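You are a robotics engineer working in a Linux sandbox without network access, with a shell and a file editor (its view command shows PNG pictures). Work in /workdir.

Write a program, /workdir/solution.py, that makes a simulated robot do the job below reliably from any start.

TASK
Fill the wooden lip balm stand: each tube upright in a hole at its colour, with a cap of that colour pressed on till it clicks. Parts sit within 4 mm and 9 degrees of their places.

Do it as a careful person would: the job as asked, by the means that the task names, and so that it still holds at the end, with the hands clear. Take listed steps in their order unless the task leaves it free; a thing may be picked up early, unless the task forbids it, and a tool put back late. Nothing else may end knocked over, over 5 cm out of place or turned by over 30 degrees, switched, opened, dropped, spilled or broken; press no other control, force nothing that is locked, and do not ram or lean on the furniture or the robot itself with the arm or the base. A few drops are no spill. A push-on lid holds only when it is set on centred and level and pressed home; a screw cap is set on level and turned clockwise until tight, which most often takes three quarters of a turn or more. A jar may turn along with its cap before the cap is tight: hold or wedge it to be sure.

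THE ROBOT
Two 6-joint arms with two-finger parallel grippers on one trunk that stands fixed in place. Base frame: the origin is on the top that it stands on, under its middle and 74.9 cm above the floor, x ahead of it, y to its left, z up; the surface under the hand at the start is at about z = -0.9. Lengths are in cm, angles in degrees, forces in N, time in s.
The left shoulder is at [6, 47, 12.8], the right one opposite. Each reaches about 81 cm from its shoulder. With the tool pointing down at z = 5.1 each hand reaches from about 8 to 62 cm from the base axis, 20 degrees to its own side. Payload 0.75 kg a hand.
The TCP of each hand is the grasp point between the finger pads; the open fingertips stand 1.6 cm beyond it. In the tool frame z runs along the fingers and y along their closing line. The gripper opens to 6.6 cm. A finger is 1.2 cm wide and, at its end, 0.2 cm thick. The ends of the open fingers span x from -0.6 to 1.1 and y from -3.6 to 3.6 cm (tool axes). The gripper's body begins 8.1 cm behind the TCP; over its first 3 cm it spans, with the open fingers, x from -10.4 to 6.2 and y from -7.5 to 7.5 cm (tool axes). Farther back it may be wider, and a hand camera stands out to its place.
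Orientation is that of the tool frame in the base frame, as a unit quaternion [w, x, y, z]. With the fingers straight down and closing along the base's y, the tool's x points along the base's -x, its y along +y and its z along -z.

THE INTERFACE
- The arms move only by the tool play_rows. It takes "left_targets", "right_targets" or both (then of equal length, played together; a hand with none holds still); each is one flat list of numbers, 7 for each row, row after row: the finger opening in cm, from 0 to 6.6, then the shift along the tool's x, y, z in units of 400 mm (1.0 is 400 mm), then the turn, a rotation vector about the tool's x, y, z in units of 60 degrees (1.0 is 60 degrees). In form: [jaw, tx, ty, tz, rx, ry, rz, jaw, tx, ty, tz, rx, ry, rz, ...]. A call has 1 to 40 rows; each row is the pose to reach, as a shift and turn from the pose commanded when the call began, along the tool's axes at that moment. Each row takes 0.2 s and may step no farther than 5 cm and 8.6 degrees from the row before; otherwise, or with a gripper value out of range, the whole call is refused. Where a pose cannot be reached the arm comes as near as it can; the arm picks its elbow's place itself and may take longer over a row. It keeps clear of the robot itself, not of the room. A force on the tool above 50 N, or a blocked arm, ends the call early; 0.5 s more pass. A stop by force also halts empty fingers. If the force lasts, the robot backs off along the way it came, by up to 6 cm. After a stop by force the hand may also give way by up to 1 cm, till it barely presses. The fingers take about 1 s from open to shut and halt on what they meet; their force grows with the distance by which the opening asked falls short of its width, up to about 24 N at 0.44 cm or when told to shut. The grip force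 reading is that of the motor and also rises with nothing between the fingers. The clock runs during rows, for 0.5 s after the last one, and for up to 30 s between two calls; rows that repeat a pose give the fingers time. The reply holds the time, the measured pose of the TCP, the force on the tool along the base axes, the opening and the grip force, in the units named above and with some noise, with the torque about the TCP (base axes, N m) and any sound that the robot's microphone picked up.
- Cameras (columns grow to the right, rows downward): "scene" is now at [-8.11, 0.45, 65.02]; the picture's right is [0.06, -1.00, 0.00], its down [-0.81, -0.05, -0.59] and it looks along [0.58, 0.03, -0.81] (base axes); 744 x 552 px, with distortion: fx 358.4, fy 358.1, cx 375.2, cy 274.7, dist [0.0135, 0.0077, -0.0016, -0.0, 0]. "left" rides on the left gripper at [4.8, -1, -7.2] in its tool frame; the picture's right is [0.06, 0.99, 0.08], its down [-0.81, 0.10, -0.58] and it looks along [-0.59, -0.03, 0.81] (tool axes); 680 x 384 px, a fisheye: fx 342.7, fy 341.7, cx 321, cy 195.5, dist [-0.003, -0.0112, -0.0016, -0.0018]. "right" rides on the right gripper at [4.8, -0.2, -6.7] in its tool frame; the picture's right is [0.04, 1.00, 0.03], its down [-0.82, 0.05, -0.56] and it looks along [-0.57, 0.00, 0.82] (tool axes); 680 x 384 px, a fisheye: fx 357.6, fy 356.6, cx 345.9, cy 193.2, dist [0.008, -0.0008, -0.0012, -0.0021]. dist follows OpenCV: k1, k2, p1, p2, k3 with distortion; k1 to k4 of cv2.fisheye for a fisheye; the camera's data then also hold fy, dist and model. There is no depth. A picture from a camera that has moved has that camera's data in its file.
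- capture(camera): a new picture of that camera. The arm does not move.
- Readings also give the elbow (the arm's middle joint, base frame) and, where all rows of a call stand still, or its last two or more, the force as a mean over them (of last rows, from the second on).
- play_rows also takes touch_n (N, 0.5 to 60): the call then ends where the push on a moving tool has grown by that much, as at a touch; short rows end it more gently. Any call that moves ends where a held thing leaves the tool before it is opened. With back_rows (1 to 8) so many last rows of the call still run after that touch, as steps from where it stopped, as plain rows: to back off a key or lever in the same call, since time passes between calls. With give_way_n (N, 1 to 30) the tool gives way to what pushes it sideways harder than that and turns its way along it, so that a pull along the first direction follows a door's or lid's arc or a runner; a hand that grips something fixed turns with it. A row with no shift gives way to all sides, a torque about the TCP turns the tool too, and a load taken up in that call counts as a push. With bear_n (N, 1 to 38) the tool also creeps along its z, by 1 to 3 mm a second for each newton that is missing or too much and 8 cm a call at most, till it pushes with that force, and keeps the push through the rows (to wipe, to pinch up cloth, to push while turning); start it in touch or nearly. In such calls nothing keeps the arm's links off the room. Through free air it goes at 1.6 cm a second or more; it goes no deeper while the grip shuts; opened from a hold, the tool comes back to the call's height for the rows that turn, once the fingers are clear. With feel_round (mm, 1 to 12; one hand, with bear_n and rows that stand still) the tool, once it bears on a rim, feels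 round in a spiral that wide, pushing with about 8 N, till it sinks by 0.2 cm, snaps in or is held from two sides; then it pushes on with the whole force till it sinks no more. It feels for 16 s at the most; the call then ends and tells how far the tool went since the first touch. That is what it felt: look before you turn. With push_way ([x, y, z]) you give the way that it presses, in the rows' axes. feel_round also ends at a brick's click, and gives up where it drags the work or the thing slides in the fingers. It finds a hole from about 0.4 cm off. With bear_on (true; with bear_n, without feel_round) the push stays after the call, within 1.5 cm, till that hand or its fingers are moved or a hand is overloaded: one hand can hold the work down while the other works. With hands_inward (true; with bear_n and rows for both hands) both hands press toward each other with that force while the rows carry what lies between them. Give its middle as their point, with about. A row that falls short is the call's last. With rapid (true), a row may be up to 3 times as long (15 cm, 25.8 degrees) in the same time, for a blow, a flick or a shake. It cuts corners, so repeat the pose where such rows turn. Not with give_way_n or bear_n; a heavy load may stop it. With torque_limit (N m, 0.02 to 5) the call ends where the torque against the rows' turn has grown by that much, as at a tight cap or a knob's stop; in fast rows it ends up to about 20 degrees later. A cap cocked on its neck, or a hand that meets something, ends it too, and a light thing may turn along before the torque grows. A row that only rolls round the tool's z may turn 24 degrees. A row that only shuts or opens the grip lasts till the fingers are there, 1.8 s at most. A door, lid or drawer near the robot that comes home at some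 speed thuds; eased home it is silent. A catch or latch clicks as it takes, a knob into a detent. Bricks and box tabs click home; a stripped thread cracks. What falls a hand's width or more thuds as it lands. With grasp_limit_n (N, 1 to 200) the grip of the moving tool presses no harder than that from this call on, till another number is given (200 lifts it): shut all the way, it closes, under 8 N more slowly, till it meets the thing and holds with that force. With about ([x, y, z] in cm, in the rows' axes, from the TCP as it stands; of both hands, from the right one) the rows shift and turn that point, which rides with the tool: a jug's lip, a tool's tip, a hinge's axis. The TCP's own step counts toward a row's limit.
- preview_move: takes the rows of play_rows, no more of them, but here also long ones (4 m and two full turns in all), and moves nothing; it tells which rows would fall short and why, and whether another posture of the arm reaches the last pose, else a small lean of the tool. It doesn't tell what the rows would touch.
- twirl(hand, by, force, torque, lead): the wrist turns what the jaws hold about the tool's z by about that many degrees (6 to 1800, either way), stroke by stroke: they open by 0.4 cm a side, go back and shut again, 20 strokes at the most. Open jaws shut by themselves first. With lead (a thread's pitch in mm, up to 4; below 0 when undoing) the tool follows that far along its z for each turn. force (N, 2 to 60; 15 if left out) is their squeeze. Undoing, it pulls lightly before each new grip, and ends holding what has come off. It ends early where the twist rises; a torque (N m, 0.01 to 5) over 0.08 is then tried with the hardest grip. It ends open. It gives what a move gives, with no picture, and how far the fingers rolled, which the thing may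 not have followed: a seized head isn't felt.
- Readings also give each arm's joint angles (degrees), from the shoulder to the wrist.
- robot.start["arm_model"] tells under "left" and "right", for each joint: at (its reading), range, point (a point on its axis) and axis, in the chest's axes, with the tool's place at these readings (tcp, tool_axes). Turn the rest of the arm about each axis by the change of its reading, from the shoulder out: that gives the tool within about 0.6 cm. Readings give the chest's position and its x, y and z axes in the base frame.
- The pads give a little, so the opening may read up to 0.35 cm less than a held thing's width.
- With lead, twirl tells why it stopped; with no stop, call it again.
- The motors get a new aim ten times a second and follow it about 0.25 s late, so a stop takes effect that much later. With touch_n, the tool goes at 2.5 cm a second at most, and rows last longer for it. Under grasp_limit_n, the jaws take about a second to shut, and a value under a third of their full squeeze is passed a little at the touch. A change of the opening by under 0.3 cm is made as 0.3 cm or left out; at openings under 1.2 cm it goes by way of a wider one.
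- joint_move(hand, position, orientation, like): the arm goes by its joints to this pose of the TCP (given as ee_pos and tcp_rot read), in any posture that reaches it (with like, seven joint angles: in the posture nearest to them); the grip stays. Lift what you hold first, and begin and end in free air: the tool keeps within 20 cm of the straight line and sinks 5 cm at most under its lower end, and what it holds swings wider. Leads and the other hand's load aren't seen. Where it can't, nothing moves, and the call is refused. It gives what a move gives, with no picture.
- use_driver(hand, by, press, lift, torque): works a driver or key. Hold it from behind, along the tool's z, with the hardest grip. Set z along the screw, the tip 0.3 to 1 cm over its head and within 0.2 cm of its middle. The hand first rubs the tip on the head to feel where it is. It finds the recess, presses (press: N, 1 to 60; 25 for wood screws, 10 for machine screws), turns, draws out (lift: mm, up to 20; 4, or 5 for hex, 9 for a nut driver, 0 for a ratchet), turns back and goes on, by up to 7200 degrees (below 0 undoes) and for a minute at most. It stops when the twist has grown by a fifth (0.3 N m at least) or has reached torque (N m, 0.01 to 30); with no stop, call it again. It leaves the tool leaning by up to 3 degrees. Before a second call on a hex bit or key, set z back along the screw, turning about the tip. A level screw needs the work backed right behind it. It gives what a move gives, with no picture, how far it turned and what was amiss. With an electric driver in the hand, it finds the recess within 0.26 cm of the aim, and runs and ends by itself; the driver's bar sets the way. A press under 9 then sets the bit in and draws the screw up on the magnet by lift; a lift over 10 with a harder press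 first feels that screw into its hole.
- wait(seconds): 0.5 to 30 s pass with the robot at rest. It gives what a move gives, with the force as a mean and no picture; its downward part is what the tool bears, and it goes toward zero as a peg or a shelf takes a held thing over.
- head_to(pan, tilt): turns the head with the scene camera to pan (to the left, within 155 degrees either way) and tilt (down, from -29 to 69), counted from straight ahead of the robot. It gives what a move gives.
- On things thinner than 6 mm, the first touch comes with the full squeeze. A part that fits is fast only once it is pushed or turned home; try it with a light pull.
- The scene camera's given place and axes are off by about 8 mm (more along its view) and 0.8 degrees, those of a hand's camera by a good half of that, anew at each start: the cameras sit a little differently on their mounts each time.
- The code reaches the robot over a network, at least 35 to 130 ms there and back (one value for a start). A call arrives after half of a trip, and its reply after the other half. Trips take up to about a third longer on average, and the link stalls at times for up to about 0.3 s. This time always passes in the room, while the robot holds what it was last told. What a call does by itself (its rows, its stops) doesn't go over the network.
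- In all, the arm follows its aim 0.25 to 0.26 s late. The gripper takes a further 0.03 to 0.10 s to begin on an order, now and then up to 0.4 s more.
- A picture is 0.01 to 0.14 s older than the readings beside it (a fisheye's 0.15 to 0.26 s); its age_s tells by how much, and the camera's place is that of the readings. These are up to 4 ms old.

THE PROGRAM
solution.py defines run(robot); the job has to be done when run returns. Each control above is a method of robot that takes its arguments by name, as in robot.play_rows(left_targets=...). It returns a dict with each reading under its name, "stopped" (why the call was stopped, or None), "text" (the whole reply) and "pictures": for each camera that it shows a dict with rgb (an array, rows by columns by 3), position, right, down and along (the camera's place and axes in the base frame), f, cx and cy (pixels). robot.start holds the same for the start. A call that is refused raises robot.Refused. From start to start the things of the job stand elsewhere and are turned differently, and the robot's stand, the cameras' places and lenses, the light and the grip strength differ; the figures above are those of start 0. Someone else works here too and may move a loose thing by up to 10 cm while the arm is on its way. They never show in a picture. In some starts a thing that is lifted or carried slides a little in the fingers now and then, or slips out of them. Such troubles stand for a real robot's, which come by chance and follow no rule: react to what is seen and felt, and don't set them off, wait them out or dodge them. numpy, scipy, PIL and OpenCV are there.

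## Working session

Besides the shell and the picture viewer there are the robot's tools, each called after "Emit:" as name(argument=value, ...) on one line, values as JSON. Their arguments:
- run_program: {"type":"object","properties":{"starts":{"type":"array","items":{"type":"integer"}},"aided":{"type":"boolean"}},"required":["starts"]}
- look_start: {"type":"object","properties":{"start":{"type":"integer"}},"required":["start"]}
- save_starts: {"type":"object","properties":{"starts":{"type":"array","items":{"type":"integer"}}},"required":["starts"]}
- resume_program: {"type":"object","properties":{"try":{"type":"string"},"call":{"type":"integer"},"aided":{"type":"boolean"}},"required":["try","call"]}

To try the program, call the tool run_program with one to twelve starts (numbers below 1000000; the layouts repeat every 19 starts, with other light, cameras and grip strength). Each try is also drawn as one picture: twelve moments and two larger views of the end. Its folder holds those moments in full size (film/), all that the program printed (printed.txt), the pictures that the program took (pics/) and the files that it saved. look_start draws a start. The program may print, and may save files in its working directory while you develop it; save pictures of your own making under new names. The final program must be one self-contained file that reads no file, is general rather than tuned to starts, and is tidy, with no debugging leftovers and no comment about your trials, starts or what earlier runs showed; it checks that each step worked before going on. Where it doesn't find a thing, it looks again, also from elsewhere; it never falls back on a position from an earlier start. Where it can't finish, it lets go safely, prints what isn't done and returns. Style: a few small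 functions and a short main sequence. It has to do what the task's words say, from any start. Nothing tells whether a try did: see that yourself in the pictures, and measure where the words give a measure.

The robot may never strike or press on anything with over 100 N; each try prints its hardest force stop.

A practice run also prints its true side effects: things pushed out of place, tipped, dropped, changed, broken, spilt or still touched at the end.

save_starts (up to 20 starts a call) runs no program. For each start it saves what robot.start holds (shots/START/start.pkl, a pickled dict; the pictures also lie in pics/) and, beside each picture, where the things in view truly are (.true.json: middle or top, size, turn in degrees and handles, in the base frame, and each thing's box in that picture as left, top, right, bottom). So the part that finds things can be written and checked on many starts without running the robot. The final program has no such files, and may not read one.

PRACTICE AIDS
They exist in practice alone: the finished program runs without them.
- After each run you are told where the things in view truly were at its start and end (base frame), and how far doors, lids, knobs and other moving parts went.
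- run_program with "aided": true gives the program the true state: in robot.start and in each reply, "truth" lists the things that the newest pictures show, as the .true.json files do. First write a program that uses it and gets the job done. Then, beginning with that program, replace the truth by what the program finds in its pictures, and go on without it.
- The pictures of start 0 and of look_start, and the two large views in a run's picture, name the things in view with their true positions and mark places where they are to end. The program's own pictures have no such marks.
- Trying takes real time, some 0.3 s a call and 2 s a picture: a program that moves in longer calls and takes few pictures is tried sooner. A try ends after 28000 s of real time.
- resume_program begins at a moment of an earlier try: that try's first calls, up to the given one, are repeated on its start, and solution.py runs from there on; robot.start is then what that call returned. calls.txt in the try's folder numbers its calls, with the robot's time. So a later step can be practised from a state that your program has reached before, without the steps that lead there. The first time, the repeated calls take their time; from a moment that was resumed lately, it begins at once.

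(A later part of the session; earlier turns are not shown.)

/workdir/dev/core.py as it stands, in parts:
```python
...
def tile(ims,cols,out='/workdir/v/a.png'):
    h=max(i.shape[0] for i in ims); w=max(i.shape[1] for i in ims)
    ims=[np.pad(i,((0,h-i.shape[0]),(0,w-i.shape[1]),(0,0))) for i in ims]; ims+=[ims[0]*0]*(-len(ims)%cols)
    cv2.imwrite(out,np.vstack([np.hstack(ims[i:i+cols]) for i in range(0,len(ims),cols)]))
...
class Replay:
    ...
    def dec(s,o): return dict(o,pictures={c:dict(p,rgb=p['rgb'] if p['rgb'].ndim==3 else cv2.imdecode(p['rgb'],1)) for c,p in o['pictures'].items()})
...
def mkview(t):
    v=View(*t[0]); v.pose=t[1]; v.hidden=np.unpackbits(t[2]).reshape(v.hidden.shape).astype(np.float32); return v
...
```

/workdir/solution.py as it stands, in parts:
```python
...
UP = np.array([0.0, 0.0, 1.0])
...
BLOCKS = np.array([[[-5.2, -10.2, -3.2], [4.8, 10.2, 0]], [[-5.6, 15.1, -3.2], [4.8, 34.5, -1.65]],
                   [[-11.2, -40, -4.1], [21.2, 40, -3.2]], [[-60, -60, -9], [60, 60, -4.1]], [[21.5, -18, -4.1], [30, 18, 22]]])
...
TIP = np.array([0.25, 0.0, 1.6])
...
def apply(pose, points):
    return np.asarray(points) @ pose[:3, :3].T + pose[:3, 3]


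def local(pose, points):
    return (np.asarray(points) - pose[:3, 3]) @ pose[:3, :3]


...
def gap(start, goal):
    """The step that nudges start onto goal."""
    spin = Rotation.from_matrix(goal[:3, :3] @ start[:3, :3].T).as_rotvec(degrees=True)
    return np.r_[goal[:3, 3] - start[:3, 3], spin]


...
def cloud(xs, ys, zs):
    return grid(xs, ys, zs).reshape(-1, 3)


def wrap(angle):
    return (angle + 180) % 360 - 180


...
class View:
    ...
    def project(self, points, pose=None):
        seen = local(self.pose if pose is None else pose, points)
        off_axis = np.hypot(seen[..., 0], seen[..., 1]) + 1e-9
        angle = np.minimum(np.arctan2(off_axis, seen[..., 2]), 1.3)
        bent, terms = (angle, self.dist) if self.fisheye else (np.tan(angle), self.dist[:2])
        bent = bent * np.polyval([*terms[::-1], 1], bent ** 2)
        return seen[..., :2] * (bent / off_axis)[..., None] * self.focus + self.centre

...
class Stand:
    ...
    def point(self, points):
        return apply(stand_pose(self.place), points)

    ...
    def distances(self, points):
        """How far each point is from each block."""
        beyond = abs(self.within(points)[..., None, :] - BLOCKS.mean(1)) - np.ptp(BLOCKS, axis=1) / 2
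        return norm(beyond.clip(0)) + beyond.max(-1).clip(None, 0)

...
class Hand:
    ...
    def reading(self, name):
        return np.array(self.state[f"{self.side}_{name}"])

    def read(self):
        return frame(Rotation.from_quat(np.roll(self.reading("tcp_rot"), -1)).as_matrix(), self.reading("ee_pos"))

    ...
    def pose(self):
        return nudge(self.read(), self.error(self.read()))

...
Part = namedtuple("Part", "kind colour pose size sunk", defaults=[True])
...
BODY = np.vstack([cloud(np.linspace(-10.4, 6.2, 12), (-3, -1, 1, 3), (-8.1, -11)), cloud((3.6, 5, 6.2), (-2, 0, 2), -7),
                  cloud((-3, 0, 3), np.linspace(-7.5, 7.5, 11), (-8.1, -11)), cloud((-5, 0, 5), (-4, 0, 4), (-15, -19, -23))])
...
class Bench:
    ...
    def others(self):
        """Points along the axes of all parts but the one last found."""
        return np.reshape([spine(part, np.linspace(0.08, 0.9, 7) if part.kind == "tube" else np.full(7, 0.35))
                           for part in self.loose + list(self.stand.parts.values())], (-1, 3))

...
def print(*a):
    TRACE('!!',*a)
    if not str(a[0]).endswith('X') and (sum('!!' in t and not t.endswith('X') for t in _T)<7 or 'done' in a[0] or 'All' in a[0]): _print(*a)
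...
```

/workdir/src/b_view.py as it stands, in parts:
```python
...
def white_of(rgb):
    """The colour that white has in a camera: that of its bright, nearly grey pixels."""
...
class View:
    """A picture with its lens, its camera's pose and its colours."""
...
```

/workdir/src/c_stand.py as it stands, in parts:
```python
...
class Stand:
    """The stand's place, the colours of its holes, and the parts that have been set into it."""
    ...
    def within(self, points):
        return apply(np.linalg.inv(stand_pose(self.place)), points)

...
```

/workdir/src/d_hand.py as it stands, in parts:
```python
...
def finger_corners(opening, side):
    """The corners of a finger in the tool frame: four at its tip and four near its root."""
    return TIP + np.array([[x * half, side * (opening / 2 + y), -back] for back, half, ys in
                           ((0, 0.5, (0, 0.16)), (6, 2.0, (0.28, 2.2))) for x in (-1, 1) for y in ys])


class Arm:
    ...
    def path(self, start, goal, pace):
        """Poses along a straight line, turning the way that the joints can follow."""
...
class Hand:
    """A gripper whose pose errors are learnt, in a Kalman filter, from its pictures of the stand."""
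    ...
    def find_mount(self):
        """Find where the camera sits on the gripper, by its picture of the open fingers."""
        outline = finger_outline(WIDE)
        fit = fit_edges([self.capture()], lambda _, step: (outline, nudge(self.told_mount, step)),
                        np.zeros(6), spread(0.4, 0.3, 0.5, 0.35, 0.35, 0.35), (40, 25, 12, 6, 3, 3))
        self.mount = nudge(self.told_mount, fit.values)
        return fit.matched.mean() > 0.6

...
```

```bash
cd /workdir && ls . dev runs runs/013_start40 | head -150; cat dev/ed.py dev/core.py dev/data.py dev/rec.py dev/wrap.py dev/e11.py dev/pic.py dev/sum.py dev/rows.py
```

```text
.:
dev
pics
runs
shots
solution.py
src
start0
v

dev:
b1.py
b2.py
col.py
core.py
data.py
e1.py
e10.py
e11.py
e2.py
e3.py
e4.py
e5.py
e6.py
e7.py
e8.py
e9.py
ed.py
f1.py
f2.py
f3.py
g1.py
g2.py
k1.py
k2.py
lib0.py
mont.py
pic.py
q1.py
q2.py
q3.py
rec.py
recog.pkl
rows.py
src_v1
src_v2
sum.py
t1.py
t10.py
t11.py
t12.py
t13.py
t14.py
t15.py
t16.py
t17.py
t18.py
t19.py
t2.py
t20.py
t21.py
t22.py
t23.py
t24.py
t25.py
t26.py
t3.py
t4.py
t5.py
t6.py
t7.py
t8.py
t9.py
vis0.py
wrap.py

runs:
002_start0
003_start0
004_start0
005_start2
005_start3
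005_start4
006_start0
007_start0
008_start0
009_start0
009_start1
009_start2
009_start3
009_start4
009_start5
010_start0
010_start1
011_start1
011_start19
011_start2
011_start3
011_start6
011_start7
012_start0
012_start20
012_start21
012_start22
012_start23
012_start24
013_start25
013_start26
013_start38
013_start39
013_start40
013_start41
013_start42
013_start43
013_start44
013_start45

runs/013_start40:
calls.txt
film
film.png
log.pkl
pics
printed.txt
solution.py
trace.txt
def sub(f,a,b,cnt=1):
    s=open(f).read(); assert a in s,(f,a); open(f,'w').write(s.replace(a,b,cnt))
def between(f,a,b,new):
    s=open(f).read(); i=s.index(a); j=s.index(b,i) if b else len(s); open(f,'w').write(s[:i]+new+s[j:])
import glob,pickle,json,sys,time
for f in sorted(glob.glob('/workdir/src/*.py')): exec(compile(open(f).read(),f,'exec'))
np.set_printoptions(precision=2,suppress=True,linewidth=220)
def draw(view,outline,pose,matched=None,sc=2,im=None):
    if im is None: im=cv2.resize(view.rgb.astype(np.uint8),None,fx=sc,fy=sc,interpolation=cv2.INTER_CUBIC)[...,::-1].copy()
    for i,q in enumerate(view.project(outline.points,pose)):
        if abs(q).max()<5000: cv2.circle(im,tuple(np.round((q+.5)*sc-.5).astype(int).tolist()),1,(255,255,0) if matched is None or matched[i] else (0,0,255),-1)
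    return im
def tile(ims,cols,out='/workdir/v/a.png'):
    h=max(i.shape[0] for i in ims); w=max(i.shape[1] for i in ims)
    ims=[np.pad(i,((0,h-i.shape[0]),(0,w-i.shape[1]),(0,0))) for i in ims]; ims+=[ims[0]*0]*(-len(ims)%cols)
    cv2.imwrite(out,np.vstack([np.hstack(ims[i:i+cols]) for i in range(0,len(ims),cols)]))
def readpose(s,h):
    q=s[h+'_tcp_rot']; return frame(Rotation.from_quat([*q[1:],q[0]]).as_matrix(),s[h+'_ee_pos'])
class Replay:
    class Refused(Exception): pass
    def __init__(s,run): s.log=pickle.load(open(f'/workdir/runs/{run}/log.pkl','rb')); s.start=s.dec(s.log[0][2]); s.i=0
    def dec(s,o): return dict(o,pictures={c:dict(p,rgb=p['rgb'] if p['rgb'].ndim==3 else cv2.imdecode(p['rgb'],1)) for c,p in o['pictures'].items()})
    def __getattr__(s,n):
        def f(**kw):
            s.i+=1; assert s.log[s.i][0]==n,(s.i,n,s.log[s.i][0]); return s.dec(s.log[s.i][2])
        return f
    def save(s): pass
def replay(run,quiet=True):
    """run the try's own program on its log; gives the views it looked at"""
    g={}; exec(open(f'/workdir/runs/{run}/solution.py').read(),g); g['Rec']=lambda r:r; V=[]; r=Replay(run); look=g['Hand'].look
    if quiet: g['print']=lambda *a,**k:None
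    def l(self,*a,**k):
        v=look(self,*a,**k); w=View(r.dec(r.log[r.i][2])['pictures'][self.side],self.white); w.pose,w.tool,w.side,w.i,w.hand,w.size=v.pose,self.pose(),self.side,r.i,self,self.stand.size; V.append(w); return v
    g['Hand'].look=l; g['run'](r); return V,r
def plot(x,y,xl=None,yl=None,title='',w=250,h=250,line=False):
    x,y=np.array(x,float),np.array(y,float); xl=xl or (x.min()-1e-6,x.max()+1e-6); yl=yl or (y.min()-1e-6,y.max()+1e-6)
    im=np.full((h,w,3),255,np.uint8); P=lambda a,b:(int(5+(a-xl[0])/(xl[1]-xl[0])*(w-10)),int(h-5-(b-yl[0])/(yl[1]-yl[0])*(h-10)))
    cv2.line(im,P(xl[0],0),P(xl[1],0),(180,)*3); cv2.line(im,P(0,yl[0]),P(0,yl[1]),(180,)*3); cv2.rectangle(im,(0,0),(w-1,h-1),(0,0,0))
    for i,(a,b) in enumerate(zip(x,y)):
        cv2.circle(im,P(a,b),2,(200,0,0),-1)
        if line and i: cv2.line(im,P(x[i-1],y[i-1]),P(a,b),(200,100,100))
    cv2.putText(im,f'{title} x{xl[0]:.1f}..{xl[1]:.1f} y{yl[0]:.2f}..{yl[1]:.2f}',(3,12),0,.38,(0,0,200)); return im
def fits(run,quiet=True):
    """replay a try; gives its calls of fit_parts as (call, views, parts, doubts, reaches, result)"""
    g={}; exec(open(f'/workdir/runs/{run}/solution.py').read(),g); g['Rec']=lambda r:r; r=Replay(run); fp=g['fit_parts']; out=[]; init=g['View'].__init__
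    if quiet: g['print']=lambda *a,**k:None
    def i2(self,p,w): init(self,p,w); self.src=(p,w)
    g['View'].__init__=i2
    def f(views,parts,doubts,reaches):
        o=fp(views,parts,doubts,reaches); out.append((r.i,[(v.src,v.pose.copy(),np.packbits(v.hidden>0)) for v in views],[tuple(p) for p in parts],doubts,reaches,[tuple(p) for p in o[0]])); return o
    g['fit_parts']=f
    try: g['run'](r)
    except AssertionError as e: print('replay diverged',e)
    pickle.dump(out,open(f'/workdir/runs/{run}/fits.pkl','wb')); return out
def getfits(run):
    import os
    f=f'/workdir/runs/{run}/fits.pkl'; return pickle.load(open(f,'rb')) if os.path.exists(f) else fits(run)
def mkview(t):
    v=View(*t[0]); v.pose=t[1]; v.hidden=np.unpackbits(t[2]).reshape(v.hidden.shape).astype(np.float32); return v
def show(v,parts,W=240,H=400,txt='',gamma=.75):
    O=join([part_outline(p,v.pose[:3,3]) for p in parts]); T,N,ok=v.find_edges(O,v.pose,4); q=v.project(O.points)
    lo,hi=q.min(0).clip(0),q.max(0).clip(0,v.hidden.shape[::-1]); sc=min(W/(hi[0]-lo[0]+16),H/(hi[1]-lo[1]+16)); M=np.array([[sc,0,W/2-sc*(lo[0]+hi[0])/2],[0,sc,H/2-sc*(lo[1]+hi[1])/2]])
    im=255*(v.rgb/255)**gamma; im[...,2]+=40*(v.hidden>0); im=cv2.warpAffine(im.clip(0,255).astype(np.uint8)[...,::-1].copy(),M,(W,H),flags=cv2.INTER_CUBIC)
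    for a,b,o in zip(q,T,ok):
        A,B=[tuple((M@[*x,1]).round().astype(int).tolist()) for x in (a,b)]
        if o: cv2.line(im,A,B,(0,255,255),1)
        cv2.circle(im,A,1,(255,255,0) if o else (0,0,255),-1)
    cv2.putText(im,txt,(2,12),0,.45,(0,255,255)); return im
def TRACE(*a): pass
exec(open('/workdir/dev/core.py').read())
def samples(runs=('011_start19','011_start1','011_start2','011_start3','011_start6','011_start7'),only=None):
    n=-1
    for run in runs:
        r=Replay(run); W={c:white_of(p['rgb']) for c,p in r.start['pictures'].items()}; st=Stand(View(r.start['pictures']['scene'],W['scene']))
        for d in pickle.load(open(f'/workdir/runs/{run}/data.pkl','rb')):
            n+=1
            if only and n not in only or not d['shots']: continue
            st.place=d['place']; st.parts={k:Part(*p) for k,p in d['parts'].items()}
            mk=lambda s,c: mkview(((r.dec(r.log[s[0]][2])['pictures'][c],W[c]),s[1],s[2]))
            name=d['truth']['name']; d['kind']=name.split()[-1]
            if d['kind']=='tube': d['colour']=name.split()[0]
            d['loose']=[Part(*p) for p in d['loose']]; d['run']=run; d['r']=r; d['sc']=lambda: mk(d['scene'],'scene')
            yield n,d,st,[mk(s,d['side']) for s in d['shots']]
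def crop(v,p,half=55,sc=1):
    q=v.project(p); M=np.array([[sc,0,sc*(half-q[0])],[0,sc,sc*(half-q[1])]]); return cv2.warpAffine((255*(v.rgb/255)**.8).astype(np.uint8)[...,::-1].copy(),M,(int(2*half*sc),)*2,flags=cv2.INTER_CUBIC),M
import pickle as _pk
class Rec:
    """dev: records every call"""
    def __init__(s,r): s._r=r; s.start=r.start; s.Refused=r.Refused; s.log=[('start',{},s._c(r.start))]
    def _c(s,o):
        d={k:v for k,v in o.items() if k!='pictures'}; d['pictures']={c:dict(p,rgb=cv2.imencode('.png',p['rgb'])[1]) for c,p in o.get('pictures',{}).items()}; return d
    def __getattr__(s,n):
        def f(**kw):
            o=getattr(s._r,n)(**kw); s.log.append((n,kw,s._c(o))); return o
        return f
    def save(s): _pk.dump(s.log,open('log.pkl','wb'))
np.set_printoptions(precision=2,suppress=True,linewidth=200)
def say(h,t):
    extra=[l for l in h.state['text'].split('\n') if not l.startswith(('time','left','right','chest','head'))]
    print(len(h.robot.log)-1,t,'tip',apply(h.pose(),TIP),'aim-read',gap(h.read(),h.aim),'F',h.reading('contact_force'),'jaw',h.reading('opening'),h.state['stopped'] or '',*extra)

_run=run; _R=[None]; _T=[]
def TRACE(*a): _T.append(' '.join(str(x) for x in (len(_R[0].log)-1 if not hasattr(type(_R[0]),'dec') else _R[0].i,)+a))
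_print=print
def print(*a):
    TRACE('!!',*a)
    if not str(a[0]).endswith('X') and (sum('!!' in t and not t.endswith('X') for t in _T)<7 or 'done' in a[0] or 'All' in a[0]): _print(*a)
def run(robot):
    robot=_R[0]=Rec(robot); np.random.seed(0)
    try: _run(robot)
    finally:
        if not hasattr(type(robot),'dec'): open('trace.txt','w').write('\n'.join(_T)+'\n')
        robot.save()

# dev harness: whole job with drops over the gap / the stand, failed matings and weak presses
_main=run; _mate=mate; _press=press
def run(robot):
    global mate,press
    rng=np.random.default_rng(int(abs(robot.start['left_ee_pos'][0])*1000)); used=set(); weak=[0]
    ev={('tube',h):e for h,e in zip(rng.permutation(8),['gap','gap','stand','stand','fail'])}
    ev.update({('cap',h):e for h,e in zip(rng.permutation(8),['stand','stand','seat','fail','weak','weak'])})
    def press(hand,most): _press(hand,6 if weak[0] and most<40 else most)
    def mate(hand,watcher,held,seat,axes):
        st=hand.stand; key=(held.kind,norm((st.point(HOLES)-spine(seat,0))[:,:2]).argmin()); e=ev.pop(key,None); weak[0]=e=='weak'; TRACE('event',e)
        if e=='fail': hand.travel(over(hand,held,seat,axes,1.7)); raise Mishap('X')
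        if e in (None,'weak'): return _mate(hand,watcher,held,seat,axes)
        T=over(hand,held,seat,axes,1.0)
        if e!='seat':
            p=st.point([rng.uniform(-3,4),rng.uniform(11.3,14) if e=='gap' else rng.uniform(-8,8),0])-spine(seat,0); T=shifted(hand.aloft(shifted(T,p*[1,1,0])),-(1 if held.kind=='tube' else 3)*UP)
        hand.travel(T); hand.grip(3); raise Mishap('X')
    _main(robot)
exec(open('/workdir/dev/core.py').read())
# pic.py cols scale run:call,call[@x0,y0,x1,y1] ...
ims=[]
for a in sys.argv[3:]:
    a,_,crop=a.partition('@'); r,c=a.split(':'); R=Replay(r)
    for i in map(int,c.split(',')):
        for cam,p in R.dec(R.log[i][2])['pictures'].items():
            im=p['rgb'][...,::-1]
            if crop: x0,y0,x1,y1=map(int,crop.split(',')); im=im[y0:y1,x0:x1]
            sc=float(sys.argv[2]); im=cv2.resize(im,None,fx=sc,fy=sc,interpolation=cv2.INTER_CUBIC if sc>1 else cv2.INTER_AREA); cv2.putText(im,f'{r} {i} {cam}',(3,14),0,.5,(0,255,255)); ims.append(im)
tile(ims,int(sys.argv[1]))
import sys,glob,re,numpy as np
np.set_printoptions(precision=2,suppress=True,linewidth=200)
num=lambda s:[float(x) for x in re.findall(r'-?\d+\.?\d*(?:e[-+]?\d+)?',s)]
for f in sorted(glob.glob(f'/workdir/runs/{sys.argv[1]}_start*/trace.txt')):
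    L=[l.rstrip() for l in open(f)]; W=lambda k:[l for l in L if l.split()[1:2]==[k]]
    ev=[l for l in L if re.search(r'!! .*[^X]$|roll|stalled|other',l) and 'All eight' not in l]
    rec=[num(l)[-1] for l in W('recognise')]; cl=[num(l)[-1] for l in W('close')]; se=np.array([num(l)[1:6]+num(l)[-1:] for l in W('seated')]); si=np.array([num(l)[1:] for l in W('sight')]); gr=np.array([num(l)[1:] for l in W('gripped')])
    pr=[int(a.split()[2])*(1 if 'True' in a else -1) for a,b in zip(L,L[1:]) if ' press ' in a and ' press ' not in b]
    print(f.split('/')[-2],'calls',L[-1].split()[0],'edges',min(num(l)[1] for l in W('edges')),'rec',min(rec),'close',min(cl),'gripy',abs(gr[:,2]).max(),'sight',si[:,-6:].min(0),'seated',abs(se[:,:5]).max(0),se[:,5].min(),'press',pr)
    for e in ev[:int(sys.argv[2]) if len(sys.argv)>2 else 12]: print('     ',e[:110])
exec(open('/workdir/dev/core.py').read())
r=Replay(sys.argv[1])
for i in range(int(sys.argv[2]),int(sys.argv[3])+1):
    n,kw,o=r.log[i]
    if n!='play_rows': print(i,n,kw); continue
    s=list(kw)[0].split('_')[0]; rows=np.reshape(kw[s+'_targets'],(-1,7))
    print(i,s[0],len(rows),np.array(o[s+'_ee_pos']),'F',np.array(o[s+'_contact_force']),'q',np.array(o[s+'_joint angles'])[[0,1,3,4,5,6]],o[s+'_opening'],o['stopped'] or '',*re.findall('heard.*',o['text']))
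```

View /workdir/start0/pics/000_scene.png

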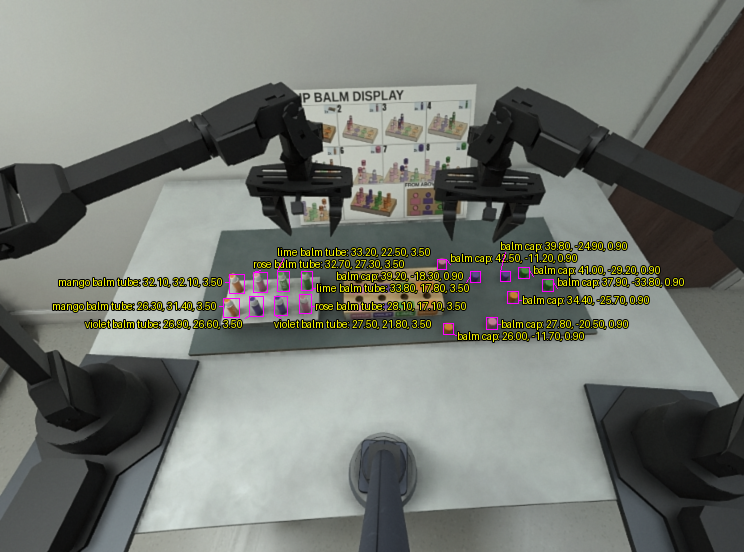

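```bash
cd /workdir; grep -n "blocked" -B4 runs/013_start*/trace.txt | cut -c1-200 | grep -E "plan|blocked|recog" | head -70
```

```text
runs/013_start25/trace.txt-226-1162 recognise cap rose [ 1.19 -1.03  1.02] 2 0.83
runs/013_start25/trace.txt-227-1162 plan 178 to 90 [ -1.25 -26.5   -2.37] lean 135 [  47.   39.   82.   50.   61. -108.] [ 75.  21. 127. -52.  60. -36.]
runs/013_start25/trace.txt:229:1174 !! cap 4: the fingers are blocked
runs/013_start25/trace.txt-238-1249 recognise cap rose [ 1.19 -1.01  1.03] 1 0.75
runs/013_start25/trace.txt-239-1249 plan 179 to 90 [ -2.75 -25.5   -2.37] lean 130 [  45.   49.   68.   49.   80. -118.] [ 19.  28. 110.  30.  73.  31.]
runs/013_start25/trace.txt:241:1259 !! cap 4: the fingers are blocked
runs/013_start40/trace.txt-98-474 recognise tube lime [ 2.57 12.63 -2.49] 90 0.95
runs/013_start40/trace.txt-99-474 plan 90 to 0 [11.   26.    3.06] lean 55 [-45.  56.  55. -25.  93. 136.] [-18.  54.  66. -38. 100. -41.]
runs/013_start40/trace.txt:101:482 !! tube 4: the fingers are blocked
runs/013_start40/trace.txt-181-950 recognise tube lime [ 2.48 12.74 -2.46] 90 0.96
runs/013_start40/trace.txt-182-950 plan 90 to 0 [11.   26.    3.06] lean 55 [-45.  56.  56. -25.  93. 137.] [-18.  54.  66. -38. 100. -41.]
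runs/013_start40/trace.txt:184:958 !! tube 4: the fingers are blocked
runs/013_start40/trace.txt-195-1057 recognise tube lime [ 2.49 12.76 -2.48] 90 0.97
runs/013_start40/trace.txt-196-1057 plan 90 to 0 [11.   26.    3.07] lean 55 [-44.  56.  56. -25.  93. 137.] [-18.  54.  66. -38. 100. -41.]
runs/013_start40/trace.txt:198:1065 !! tube 4: the fingers are blocked
runs/013_start40/trace.txt-205-1131 recognise tube lime [ 2.49 12.75 -2.48] 90 0.97
runs/013_start40/trace.txt-206-1131 plan 90 to 0 [11.   26.    3.07] lean 55 [-44.  56.  56. -25.  93. 137.] [-18.  54.  66. -38. 100. -41.]
runs/013_start40/trace.txt:208:1138 !! tube 4: the fingers are blocked
runs/013_start41/trace.txt-59-255 recognise tube violet [-3.4  12.09 -2.55] 91 0.92
runs/013_start41/trace.txt-60-255 plan 91 to 0 [2.3  2.3  4.23] lean 45 [-79.  27. 119.  76.  45.  27.] [-44.  30.  97. -63.  35.  94.]
runs/013_start41/trace.txt:62:265 !! tube 4: the fingers are blocked
runs/013_start42/trace.txt-53-267 recognise tube mango [-0.35 13.14 -2.51] 90 0.96
runs/013_start42/trace.txt-54-267 plan 90 to 0 [11.   20.    3.07] lean 55 [-46.  60.  50. -24.  99. -13.] [-20.  42.  90. -65.  65. 124.]
runs/013_start42/trace.txt:56:276 !! tube 2: the fingers are blocked
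runs/013_start42/trace.txt-63-306 recognise tube mango [-0.37 13.14 -2.5 ] 90 0.97
runs/013_start42/trace.txt-64-306 plan 90 to 0 [11.   20.    3.07] lean 55 [-46.  60.  51. -24.  99. -13.] [-19.  42.  90. -64.  65. 124.]
runs/013_start42/trace.txt:66:316 !! tube 2: the fingers are blocked
runs/013_start42/trace.txt-176-867 recognise tube mango [-0.34 13.22 -2.51] 90 0.97
runs/013_start42/trace.txt-177-867 plan 90 to 0 [11.   20.    3.07] lean 55 [-46.  60.  51. -24.  99. -13.] [-19.  42.  90. -64.  65. 124.]
runs/013_start42/trace.txt:179:878 !! tube 2: the fingers are blocked
runs/013_start42/trace.txt-186-941 recognise tube mango [-0.35 13.2  -2.5 ] 90 0.98
runs/013_start42/trace.txt-187-941 plan 90 to 0 [11.   20.    3.07] lean 55 [-46.  60.  50. -24.  99. -13.] [-19.  42.  90. -64.  65. 124.]
runs/013_start42/trace.txt:189:950 !! tube 2: the fingers are blocked
runs/013_start42/trace.txt-200-1049 recognise tube mango [-0.35 13.21 -2.5 ] 90 0.96
runs/013_start42/trace.txt-201-1049 plan 90 to 0 [11.   20.    3.07] lean 55 [-46.  60.  51. -24.  99. -13.] [-19.  42.  90. -64.  65. 124.]
runs/013_start42/trace.txt:203:1060 !! tube 2: the fingers are blocked
runs/013_start42/trace.txt-206-1093 recognise tube mango [-0.35 13.21 -2.52] 90 0.98
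runs/013_start42/trace.txt-207-1093 plan 90 to 0 [11.   20.    3.07] lean 55 [-46.  60.  51. -24.  99. -13.] [-19.  42.  90. -64.  65. 124.]
runs/013_start42/trace.txt:209:1102 !! tube 2: the fingers are blocked
runs/013_start42/trace.txt-216-1168 recognise tube mango [-0.36 13.22 -2.47] 91 0.97
runs/013_start42/trace.txt-217-1168 plan 91 to 0 [11.   20.    3.07] lean 55 [-46.  60.  50. -24. 100. -13.] [-19.  42.  90. -64.  65. 124.]
runs/013_start42/trace.txt:219:1177 !! tube 2: the fingers are blocked
```

```bash
cd /workdir && python3 dev/pic.py 2 1 013_start40:476,474 013_start42:269,267
```

```text
(no output)
```

View /workdir/v/a.png

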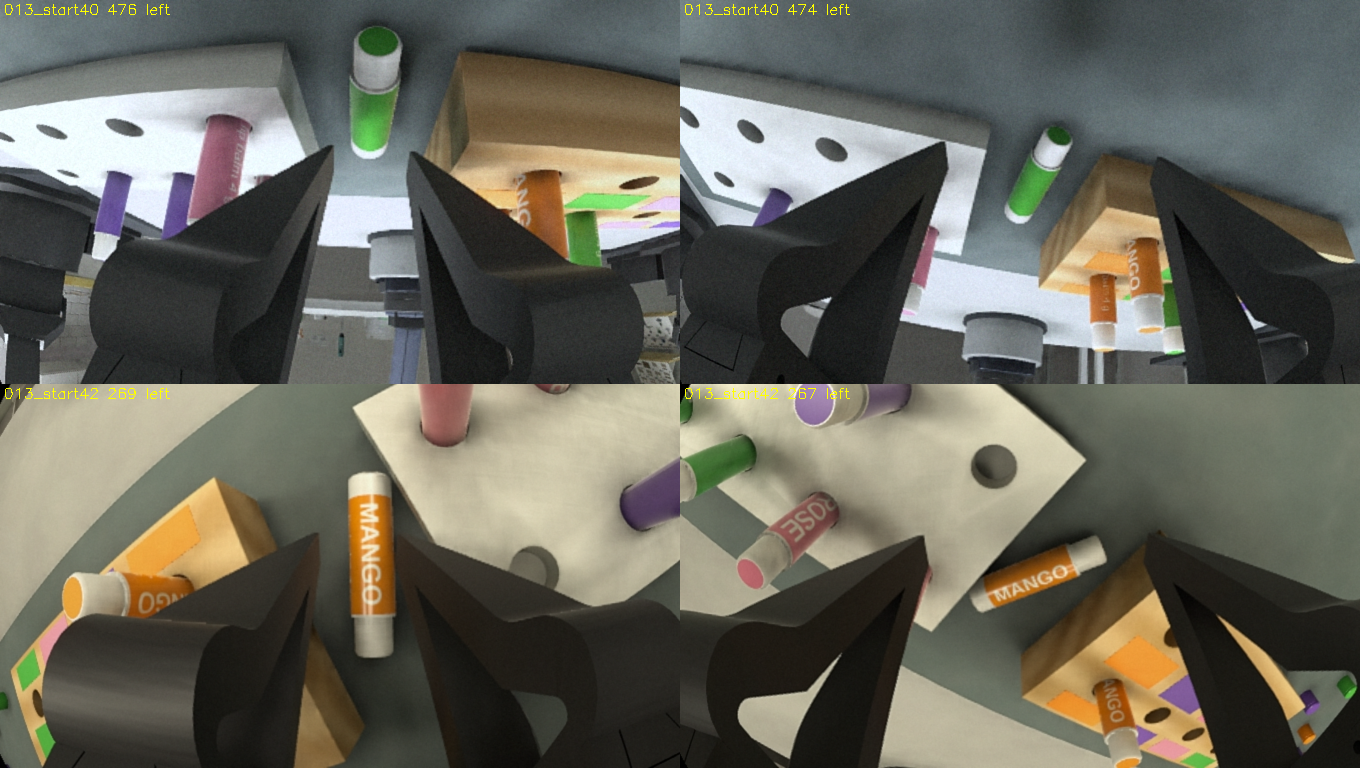

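```bash
cd /workdir && nproc && cat > dev/t27.py <<'E'
exec(open('/workdir/dev/core.py').read())
run=sys.argv[1]; last=int(sys.argv[2])
g={}; exec(open(f'/workdir/runs/{run}/solution.py').read(),g); g['Rec']=lambda r:r; r=Replay(run); g['_print']=lambda *a:None
g['time']=type('T',(),{'sleep':staticmethod(lambda s:None)})
pu=g['pick_up']
def p2(hand,part,grip,others):
    try: return pu(hand,part,grip,others)
    except g['Mishap'] as m:
        if 'blocked' in str(m):
            T=hand.pose(); st=hand.stand; op=hand.reading('opening')
            print(run,r.i,'left',(apply(T,TIP)-apply(part.pose@grip,TIP)),'open',op,'F',hand.reading('contact_force'),'lag',gap(hand.aim,hand.read())[:3])
            ring_=np.array([[np.cos(a),np.sin(a),0] for a in np.arange(0,6.28,.3)])
            tops=others[::7]; pts={f'top{k}':t+0.5*UP+0.66*ring_ for k,t in enumerate(tops)}
            pts.update({f'sh{k}':t-0.8*UP+0.755*ring_ for k,t in enumerate(tops)})
            for b in (0,1,4):
                B=BLOCKS[b]; pts[f'block{b}']=st.point(cloud(np.linspace(*B[:,0],60),np.linspace(*B[:,1],120),np.linspace(B[1,2],B[0,2],1 if b<4 else 60)))
            for n,p in pts.items():
                q=local(T,p)-TIP; q[:,1]=abs(q[:,1])-op/2; q[:,2]*=-1
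                ok=(q[:,2]>0)&(q[:,2]<10)&(abs(q[:,0])<0.7+.3*q[:,2])
                if ok.any():
                    q=q[ok]; k=(q[:,1]/q[:,2]).argmin()
                    if q[k,1]/q[k,2]<1.1: print('    ',n,q[k],round(q[k,1]/q[k,2],2))
            print('    body',st.distances(apply(T,BODY)).min(0),cdist(apply(T,BODY),others).min())
        if r.i>=last: sys.exit()
        raise
g['pick_up']=p2; g['run'](r)
E
for a in "40 958" "41 265" "42 950" "25 1259"; do set -- $a; (python3 dev/t27.py 013_start$1 $2 > /tmp/o$1.txt 2>&1 &) ; done; sleep 150; cat /tmp/o4[012].txt /tmp/o25.txt
```

```text
2
013_start41 265 left [ 0.   -0.26  2.1 ] open 2.29 F [-6.   6.4 15.3] lag [ 0.19 -0.14  0.83]
     block0 [-0.71  0.32  1.  ] 0.32
    body [ 8.58  8.39  5.44  1.75 27.83] 8.801596261223871
```

```bash
cd /workdir && sleep 120; cat /tmp/o4[02].txt /tmp/o25.txt; pgrep -fa t27
```

```text
013_start40 482 left [-0.21  0.09  0.93] open 2.22 F [-3.1  5.6  5.7] lag [-0.21  0.18  0.37]
     sh1 [-1.61  3.31  3.31] 1.0
     sh13 [-1.82  3.93  4.25] 0.92
     block0 [1.23 1.22 2.96] 0.41
    body [6.28 7.5  5.16 6.06 0.43] 5.128491221635212
013_start40 958 left [-0.15  0.07  0.78] open 2.18 F [-4.1  4.9  7. ] lag [-0.17  0.14  0.79]
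     sh9 [-1.89  4.03  4.38] 0.92
     block0 [1.18 1.3  3.1 ] 0.42
    body [6.16 7.38 4.94 5.84 0.29] 4.99387697641664
013_start42 276 left [ 0.01 -0.07  0.7 ] open 2.24 F [-1.2  4.4  7.4] lag [ 0.22 -0.12  0.76]
     block0 [-1.51  1.17  2.98] 0.39
     block1 [-1.46  2.29  2.73] 0.84
    body [4.4  6.19 2.   2.9  1.98] 5.252101733654895
013_start42 316 left [-0.03 -0.02  0.7 ] open 2.28 F [-1.9  6.5  8. ] lag [-0.02  0.09  0.73]
     block0 [-1.56  1.14  3.02] 0.38
     block1 [-1.48  2.27  2.76] 0.82
    body [4.31 6.15 1.87 2.77 1.89] 5.33170435580074
013_start42 878 left [-0.15  0.06  0.59] open 2.32 F [-3.9  7.1  9. ] lag [-0.03  0.08  0.68]
     block0 [-1.65  1.23  3.2 ] 0.38
     block1 [-1.52  2.15  2.91] 0.74
    body [4.14 5.99 1.79 2.69 2.05] 3.5126159296466466
013_start42 950 left [-0.04 -0.05  0.71] open 2.32 F [-2.7  4.9  7.7] lag [ 0.1  -0.1   0.65]
     block0 [-1.59  1.16  3.01] 0.38
     block1 [-1.5   2.23  2.74] 0.81
    body [4.32 6.15 1.92 2.82 1.96] 3.6045250859205615
013_start25 1174 left [0.02 0.23 0.62] open 2.29 F [-2.  -1.9  8.5] lag [0.13 0.36 1.1 ]
     top9 [-0.91 -1.12  2.86] -0.39
     top10 [0.89 4.78 4.74] 1.01
     top11 [2.48 0.68 6.34] 0.11
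     sh9 [-0.06 -1.14  1.88] -0.61
    body [ 3.41 20.32  6.61  7.51  6.35] 2.7298214265972645
013_start25 1259 left [0.03 0.19 1.17] open 2.34 F [-1.5 -2.2  7.1] lag [0.1  0.25 0.6 ]
     top9 [-0.66 -1.13  2.5 ] -0.45
     top11 [1.72 2.45 5.53] 0.44
     sh9 [ 0.21 -1.05  1.52] -0.69
    body [ 4.22 18.85  6.27  7.17  1.68] 4.444078839095524
```

```bash
cd /workdir && cat > dev/t28.py <<'E'
exec(open('/workdir/dev/core.py').read())
import os
for d in sorted(sum([glob.glob(f'/workdir/runs/{p}_start*') for p in sys.argv[1:]],[])):
    r=Replay(os.path.basename(d)); p=r.start['pictures']['scene']; st=Stand(View(p,white_of(p['rgb']))); grips=0; prev={}; out=[]
    for i,(n,kw,o) in enumerate(r.log):
        if n!='play_rows': continue
        s=list(kw)[0].split('_')[0]; jaw=kw[s+'_targets'][-7]
        if jaw==0 and prev.get(s,1)>0 and o[s+'_opening']>0.8: grips+=1; kind='T' if o[s+'_opening']<1.44*st.size else 'c'
        prev[s]=jaw
        if o['stopped'] and 'force' not in o['stopped']: out.append(f"{kind}{i}{st.within(o[s+'_ee_pos']).round().astype(int).tolist()}".replace(' ',''))
    print(os.path.basename(d),grips,*out)
E
python3 dev/t28.py 009 011 012 013
```

```text
009_start0 18 T35[-3,17,13]
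009_start1 19 T109[-2,5,11] c864[-3,-12,12]
009_start2 15 c83[1,-4,11] c730[-6,-7,12]
009_start3 10
009_start4 18 T314[-3,29,12] c587[-3,-11,11]
009_start5 20
011_start1 16 c160[-1,-25,12]
011_start19 15
011_start2 4
011_start3 15
011_start6 16
011_start7 16
012_start0 12
012_start20 17
012_start21 12
012_start22 15
012_start23 16
012_start24 14
013_start25 25
013_start26 26
013_start38 25
013_start39 30 c1360[3,-21,1] c1636[9,26,10]
013_start40 29
013_start41 29
013_start42 27 T566[-5,22,12]
013_start43 29 c2075[-3,-20,1] c2132[-3,-20,12]
013_start44 32 T501[1,12,13] T730[13,20,4] c1672[11,19,12]
013_start45 35 T538[11,27,12] T577[11,27,12] c966[3,-16,12] c1042[3,-16,12] c1100[11,-19,10]
```

```bash
cd /workdir
cat > dev/dump.py <<'E'
exec(open('/workdir/dev/core.py').read())
for run in sys.argv[1:]:
    g={}; exec(open(f'/workdir/runs/{run}/solution.py').read(),g); g['Rec']=lambda r:r; r=Replay(run); g['_print']=lambda *a:None
    g['time']=type('T',(),{'sleep':staticmethod(lambda s:None)}); V=[]
    def hook(cls,name):
        f=getattr(cls,name)
        def w(self,*a,**k):
            v=f(self,*a,**k); st=self.stand
            V.append(dict(i=r.i,side=getattr(self,'side','scene'),by=sys._getframe(1).f_code.co_name,pose=v.pose.copy(),hidden=np.packbits(v.hidden>0),place=st.place.copy(),parts={k:tuple(p) for k,p in st.parts.items()},mount=getattr(self,'mount',None))); return v
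        setattr(cls,name,w)
    hook(g['Hand'],'look'); hook(g['Bench'],'scene')
    try: g['run'](r)
    except Exception as e: print('diverged',run,r.i,repr(e))
    pickle.dump(V,open(f'/workdir/runs/{run}/views.pkl','wb')); print(run,len(V))
E
cat > dev/views.py <<'E'
exec(open('/workdir/dev/core.py').read())
class Run:
    def __init__(s,run):
        s.name=run; s.r=r=Replay(run); s.W={c:white_of(p['rgb']) for c,p in r.start['pictures'].items()}; s.st=Stand(View(r.start['pictures']['scene'],s.W['scene'])); s.V=pickle.load(open(f'/workdir/runs/{run}/views.pkl','rb')); s.at={d['i']:d for d in s.V}
    def view(s,i):
        d=s.at[i]; s.st.place=d['place']; s.st.parts={k:Part(*p) for k,p in d['parts'].items()}
        return mkview(((s.r.dec(s.r.log[i][2])['pictures'][d['side']],s.W[d['side']]),d['pose'],d['hidden']))
    def truth(s,i): return s.r.log[i][2].get('truth')
def crop(v,p,half=55,sc=1):
    q=v.project(p); M=np.array([[sc,0,sc*(half-q[0])],[0,sc,sc*(half-q[1])]]); return cv2.warpAffine((255*(v.rgb/255)**.8).astype(np.uint8)[...,::-1].copy(),M,(int(2*half*sc),)*2,flags=cv2.INTER_CUBIC),M
E
export OMP_NUM_THREADS=1 OPENBLAS_NUM_THREADS=1
(nohup python3 dev/dump.py 013_start38 013_start43 013_start25 > /tmp/d1.txt 2>&1 &); (nohup python3 dev/dump.py 013_start41 013_start44 013_start45 > /tmp/d2.txt 2>&1 &)
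tail -n 42 runs/013_start45/trace.txt | cut -c1-150; grep -n "!!" runs/013_start45/trace.txt | cut -c1-100 | tail -22
```

```text
1971 loose l
2001 recognise cap lime [ 10.56 -17.44  -2.37] 89 0.94
2001 plan 89 to 0 [ -2.  -20.   -1.4] lean 50 [ 50.  45.  80. -42.  69. 119.] [ 70.  25. 124. -70.  54. -39.]
2003 close 3.2 [0. 0. 0. 0. 0. 0.] 0.0
2003 !! cap 4: the part has moved
2005 ===== cap 3
2006 loose l
2036 recognise cap lime [ 10.56 -17.46  -2.38] 89 0.94
2036 plan 89 to 0 [ -2.  -20.   -1.4] lean 50 [ 51.  39.  92. -52.  56. 138.] [ 70.  25. 124. -70.  54. -39.]
2038 close 3.2 [0. 0. 0. 0. 0. 0.] 0.0
2038 !! cap 4: the part has moved
2040 ===== cap 3
2041 loose l
2071 recognise cap lime [ 10.59 -17.49  -2.39] 91 0.96
2071 plan 89 to 0 [ -2.  -20.   -1.4] lean 50 [ 50.  44.  80. -43.  68. 119.] [ 70.  25. 124. -70.  54. -39.]
2073 close 3.2 [0. 0. 0. 0. 0. 0.] 0.0
2073 !! cap 4: the part has moved
2075 ===== cap 3
2076 loose l
2106 recognise cap lime [ 10.57 -17.45  -2.36] 89 0.94
2106 plan 89 to 0 [ -2.  -20.   -1.4] lean 50 [ 50.  44.  80. -42.  69. 119.] [ 70.  25. 124. -70.  54. -39.]
2108 close 3.2 [0. 0. 0. 0. 0. 0.] 0.0
2108 !! cap 4: the part has moved
2110 ===== cap 3
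2111 loose l
2141 recognise cap lime [ 10.56 -17.44  -2.36] 89 0.95
2141 plan 89 to 0 [ -2.  -20.   -1.4] lean 50 [ 50.  44.  80. -42.  69. 119.] [ 70.  25. 124. -70.  54. -39.]
2143 close 3.2 [0. 0. 0. 0. 0. 0.] 0.0
2143 !! cap 4: the part has moved
2145 ===== cap 3
2146 loose l
2176 recognise cap lime [ 10.56 -17.44  -2.36] 89 0.94
2176 plan 89 to 0 [ -2.  -20.   -1.4] lean 50 [ 50.  45.  80. -42.  69. 119.] [ 70.  25. 124. -70.  54. -39.]
2178 close 3.2 [0. 0. 0. 0. 0. 0.] 0.0
2178 !! cap 4: the part has moved
2180 ===== cap 3
2181 loose l
2211 recognise cap lime [ 10.56 -17.45  -2.35] 89 0.95
2211 plan 89 to 0 [ -2.  -20.   -1.4] lean 50 [ 50.  44.  80. -43.  69. 119.] [ 70.  25. 124. -70.  54. -39.]
2213 close 3.2 [0. 0. 0. 0. 0. 0.] 0.0
2213 !! cap 4: the part has moved
2215 !! Not done: cap 4
221:1100 !! cap 2: stopped in row 4 (right hand): the held thing left the tool; the commanded pose i
243:1193 !! cap 3: X
253:1228 !! cap 3: the part has moved
271:1301 !! cap 4: the part has moved
287:1418 !! cap 4: X
295:1437 !! cap 4: the part has moved
301:1448 !! cap 4: the part has moved
309:1479 !! cap 5: X
317:1498 !! cap 5: the part has moved
336:1567 !! cap 6: the part has moved
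344:1614 !! cap 6: X
396:1898 !! cap 4: the part has moved
402:1933 !! cap 4: the part has moved
408:1968 !! cap 4: the part has moved
414:2003 !! cap 4: the part has moved
420:2038 !! cap 4: the part has moved
426:2073 !! cap 4: the part has moved
432:2108 !! cap 4: the part has moved
438:2143 !! cap 4: the part has moved
444:2178 !! cap 4: the part has moved
450:2213 !! cap 4: the part has moved
451:2215 !! Not done: cap 4
```

```bash
cd /workdir && python3 dev/rows.py 013_start40 421 432; grep -n "^4[0-9][0-9] " runs/013_start40/trace.txt | cut -c1-160; python3 dev/pic.py 2 0.8 013_start40:426,428,432; cat runs/013_start40/printed.txt | tail -8 | cut -c1-400
```

```text
421 capture {'camera': 'left'}
422 l 22 [33.53  2.89 11.28] F [-0.3  1.1  0.1] q [ 52.6  25.6  78.1  16.   64.4 -51.8] 6.55 
423 capture {'camera': 'left'}
424 l 17 [24.46 22.58 23.94] F [-0.3 -0.7  1.2] q [ 51.  -18.5 108.1   3.1  77.5   5.6] 6.55 
425 r 7 [ 26.59 -31.65  23.5 ] F [ 0.6  0.6 -0.3] q [ 39.1 -24.1 112.9  -3.1  84.1  -5.2] 6.59 
426 capture {'camera': 'scene'}
427 l 29 [30.02  4.36  6.48] F [-0.8  1.7 -0.3] q [ 59.4  29.5  79.2   3.3  69.8 138.7] 6.55 
428 capture {'camera': 'left'}
429 l 31 [28.95  9.94  8.84] F [-0.8  0.4 17.6] q [56.7 15.7 96.6  3.8 62.1 16.2] 6.55 
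430 l 14 [24.33 22.38 22.69] F [ 1.  -1.5  0.3] q [ 51.5 -16.4 108.2   2.9  78.3   6. ] 6.55 
431 r 7 [ 26.56 -31.8   23.83] F [ 0.  -0.7 -0.2] q [ 39.1 -24.8 112.9  -3.4  84.   -5.4] 6.59 
432 capture {'camera': 'scene'}
84:410 gripped 1.36 [ 0.63 -0.05  1.82] [-0.42  0.   -0.91]
85:413 event gap
86:415 !! tube 4: X
87:417 ===== tube 3
88:423 seated [-0.23  0.03 -0.   -0.28 -1.6  -0.  ] [0.   0.   0.04] 0.02
89:425 ===== tube 3
90:426 loose RrrVVvvlllmm
91:429 !! tube 4: the arm falls short
92:431 ===== tube 3
93:432 loose RRrrVVvvlllmm
94:441 recognise cap lime [ -3.18 -20.17  -2.45] 1 0.95
95:441 !! tube 4: that is no tube
96:443 ===== tube 3
97:444 loose RRrrVVvvlllmm
98:474 recognise tube lime [ 2.57 12.63 -2.49] 90 0.95
99:474 plan 90 to 0 [11.   26.    3.06] lean 55 [-45.  56.  55. -25.  93. 136.] [-18.  54.  66. -38. 100. -41.]
100:476 close 2.3 [-0.06 -0.04  0.02  0.02 -0.29 -0.03] 0.9
101:482 !! tube 4: the fingers are blocked
102:484 ===== tube 4
103:485 loose RRrrVVvvlllmm
104:491 recognise tube rose [-3.37 17.77  0.35] 0 0.86
105:491 plan 0 to 0 [-2.3  -2.3   4.23] lean 25 [-71.  20. 107.  32.  46. -83.] [-65.  43.  67.  -6.  45.  13.]
106:493 close 3.2 [ 0.05 -0.01 -0.02  0.16  0.08  0.  ] 0.83
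tube 4: the arm falls short
tube 4: that is no tube
tube 4: the fingers are blocked
tube 4: that is no tube
tube 4: that is no tube
tube 4: that is no tube
Not done: tube 4, cap 4
```

```bash
cd /workdir && cat > dev/t29.py <<'E'
exec(open('/workdir/dev/core.py').read())
r=Replay('013_start42'); p=r.start['pictures']['scene']; st=Stand(View(p,white_of(p['rgb']))); h=Hand(r,'left',st); ims=[]
h.capture=lambda: View(r.dec(r.log[267][2])['pictures']['left'],h.white); print(h.find_mount(),h.mount[:3,3])
for i,op in ((269,2.3),(267,6.6)):
    v=View(r.dec(r.log[i][2])['pictures']['left'],h.white); im=(255*(v.rgb/255)**.55).astype(np.uint8)[...,::-1].copy()
    for s in (-1,1):
        for y,c in ((2.2,(0,255,0)),(4.2,(0,0,255))):
            P=np.array([[0.25+0.9+1.3*np.cos(a),s*(op/2+y),1.6-6.6+1.3*np.sin(a)] for a in np.arange(0,6.3,.1)])
            cv2.polylines(im,[v.project(P,h.mount).round().astype(np.int32)],True,c,1)
        C=finger_corners(op,s)
        for k in range(4): cv2.polylines(im,[v.project(np.linspace(C[k],C[k+4],13),h.mount).round().astype(np.int32)],False,(255,255,0),1)
        for q in v.project(np.linspace(C[3],C[7],7),h.mount): cv2.circle(im,tuple(q.round().astype(int).tolist()),2,(0,255,255),-1)
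    ims.append(im)
W=[i for i,(n,kw,o) in enumerate(r.log) if n=='capture' and kw['camera']=='right' and i>40][0]
ims.append((255*(r.dec(r.log[W][2])['pictures']['right']['rgb']/255)**.55).astype(np.uint8)[...,::-1].copy())
ims.append(cv2.resize((255*(r.start['pictures']['scene']['rgb'][140:250,210:400]/255)**.55).astype(np.uint8)[...,::-1].copy(),None,fx=3.5,fy=3.5,interpolation=cv2.INTER_CUBIC))
tile(ims,2)
E
python3 dev/t29.py
```

```text
True [ 4.71 -0.61 -7.31]
```

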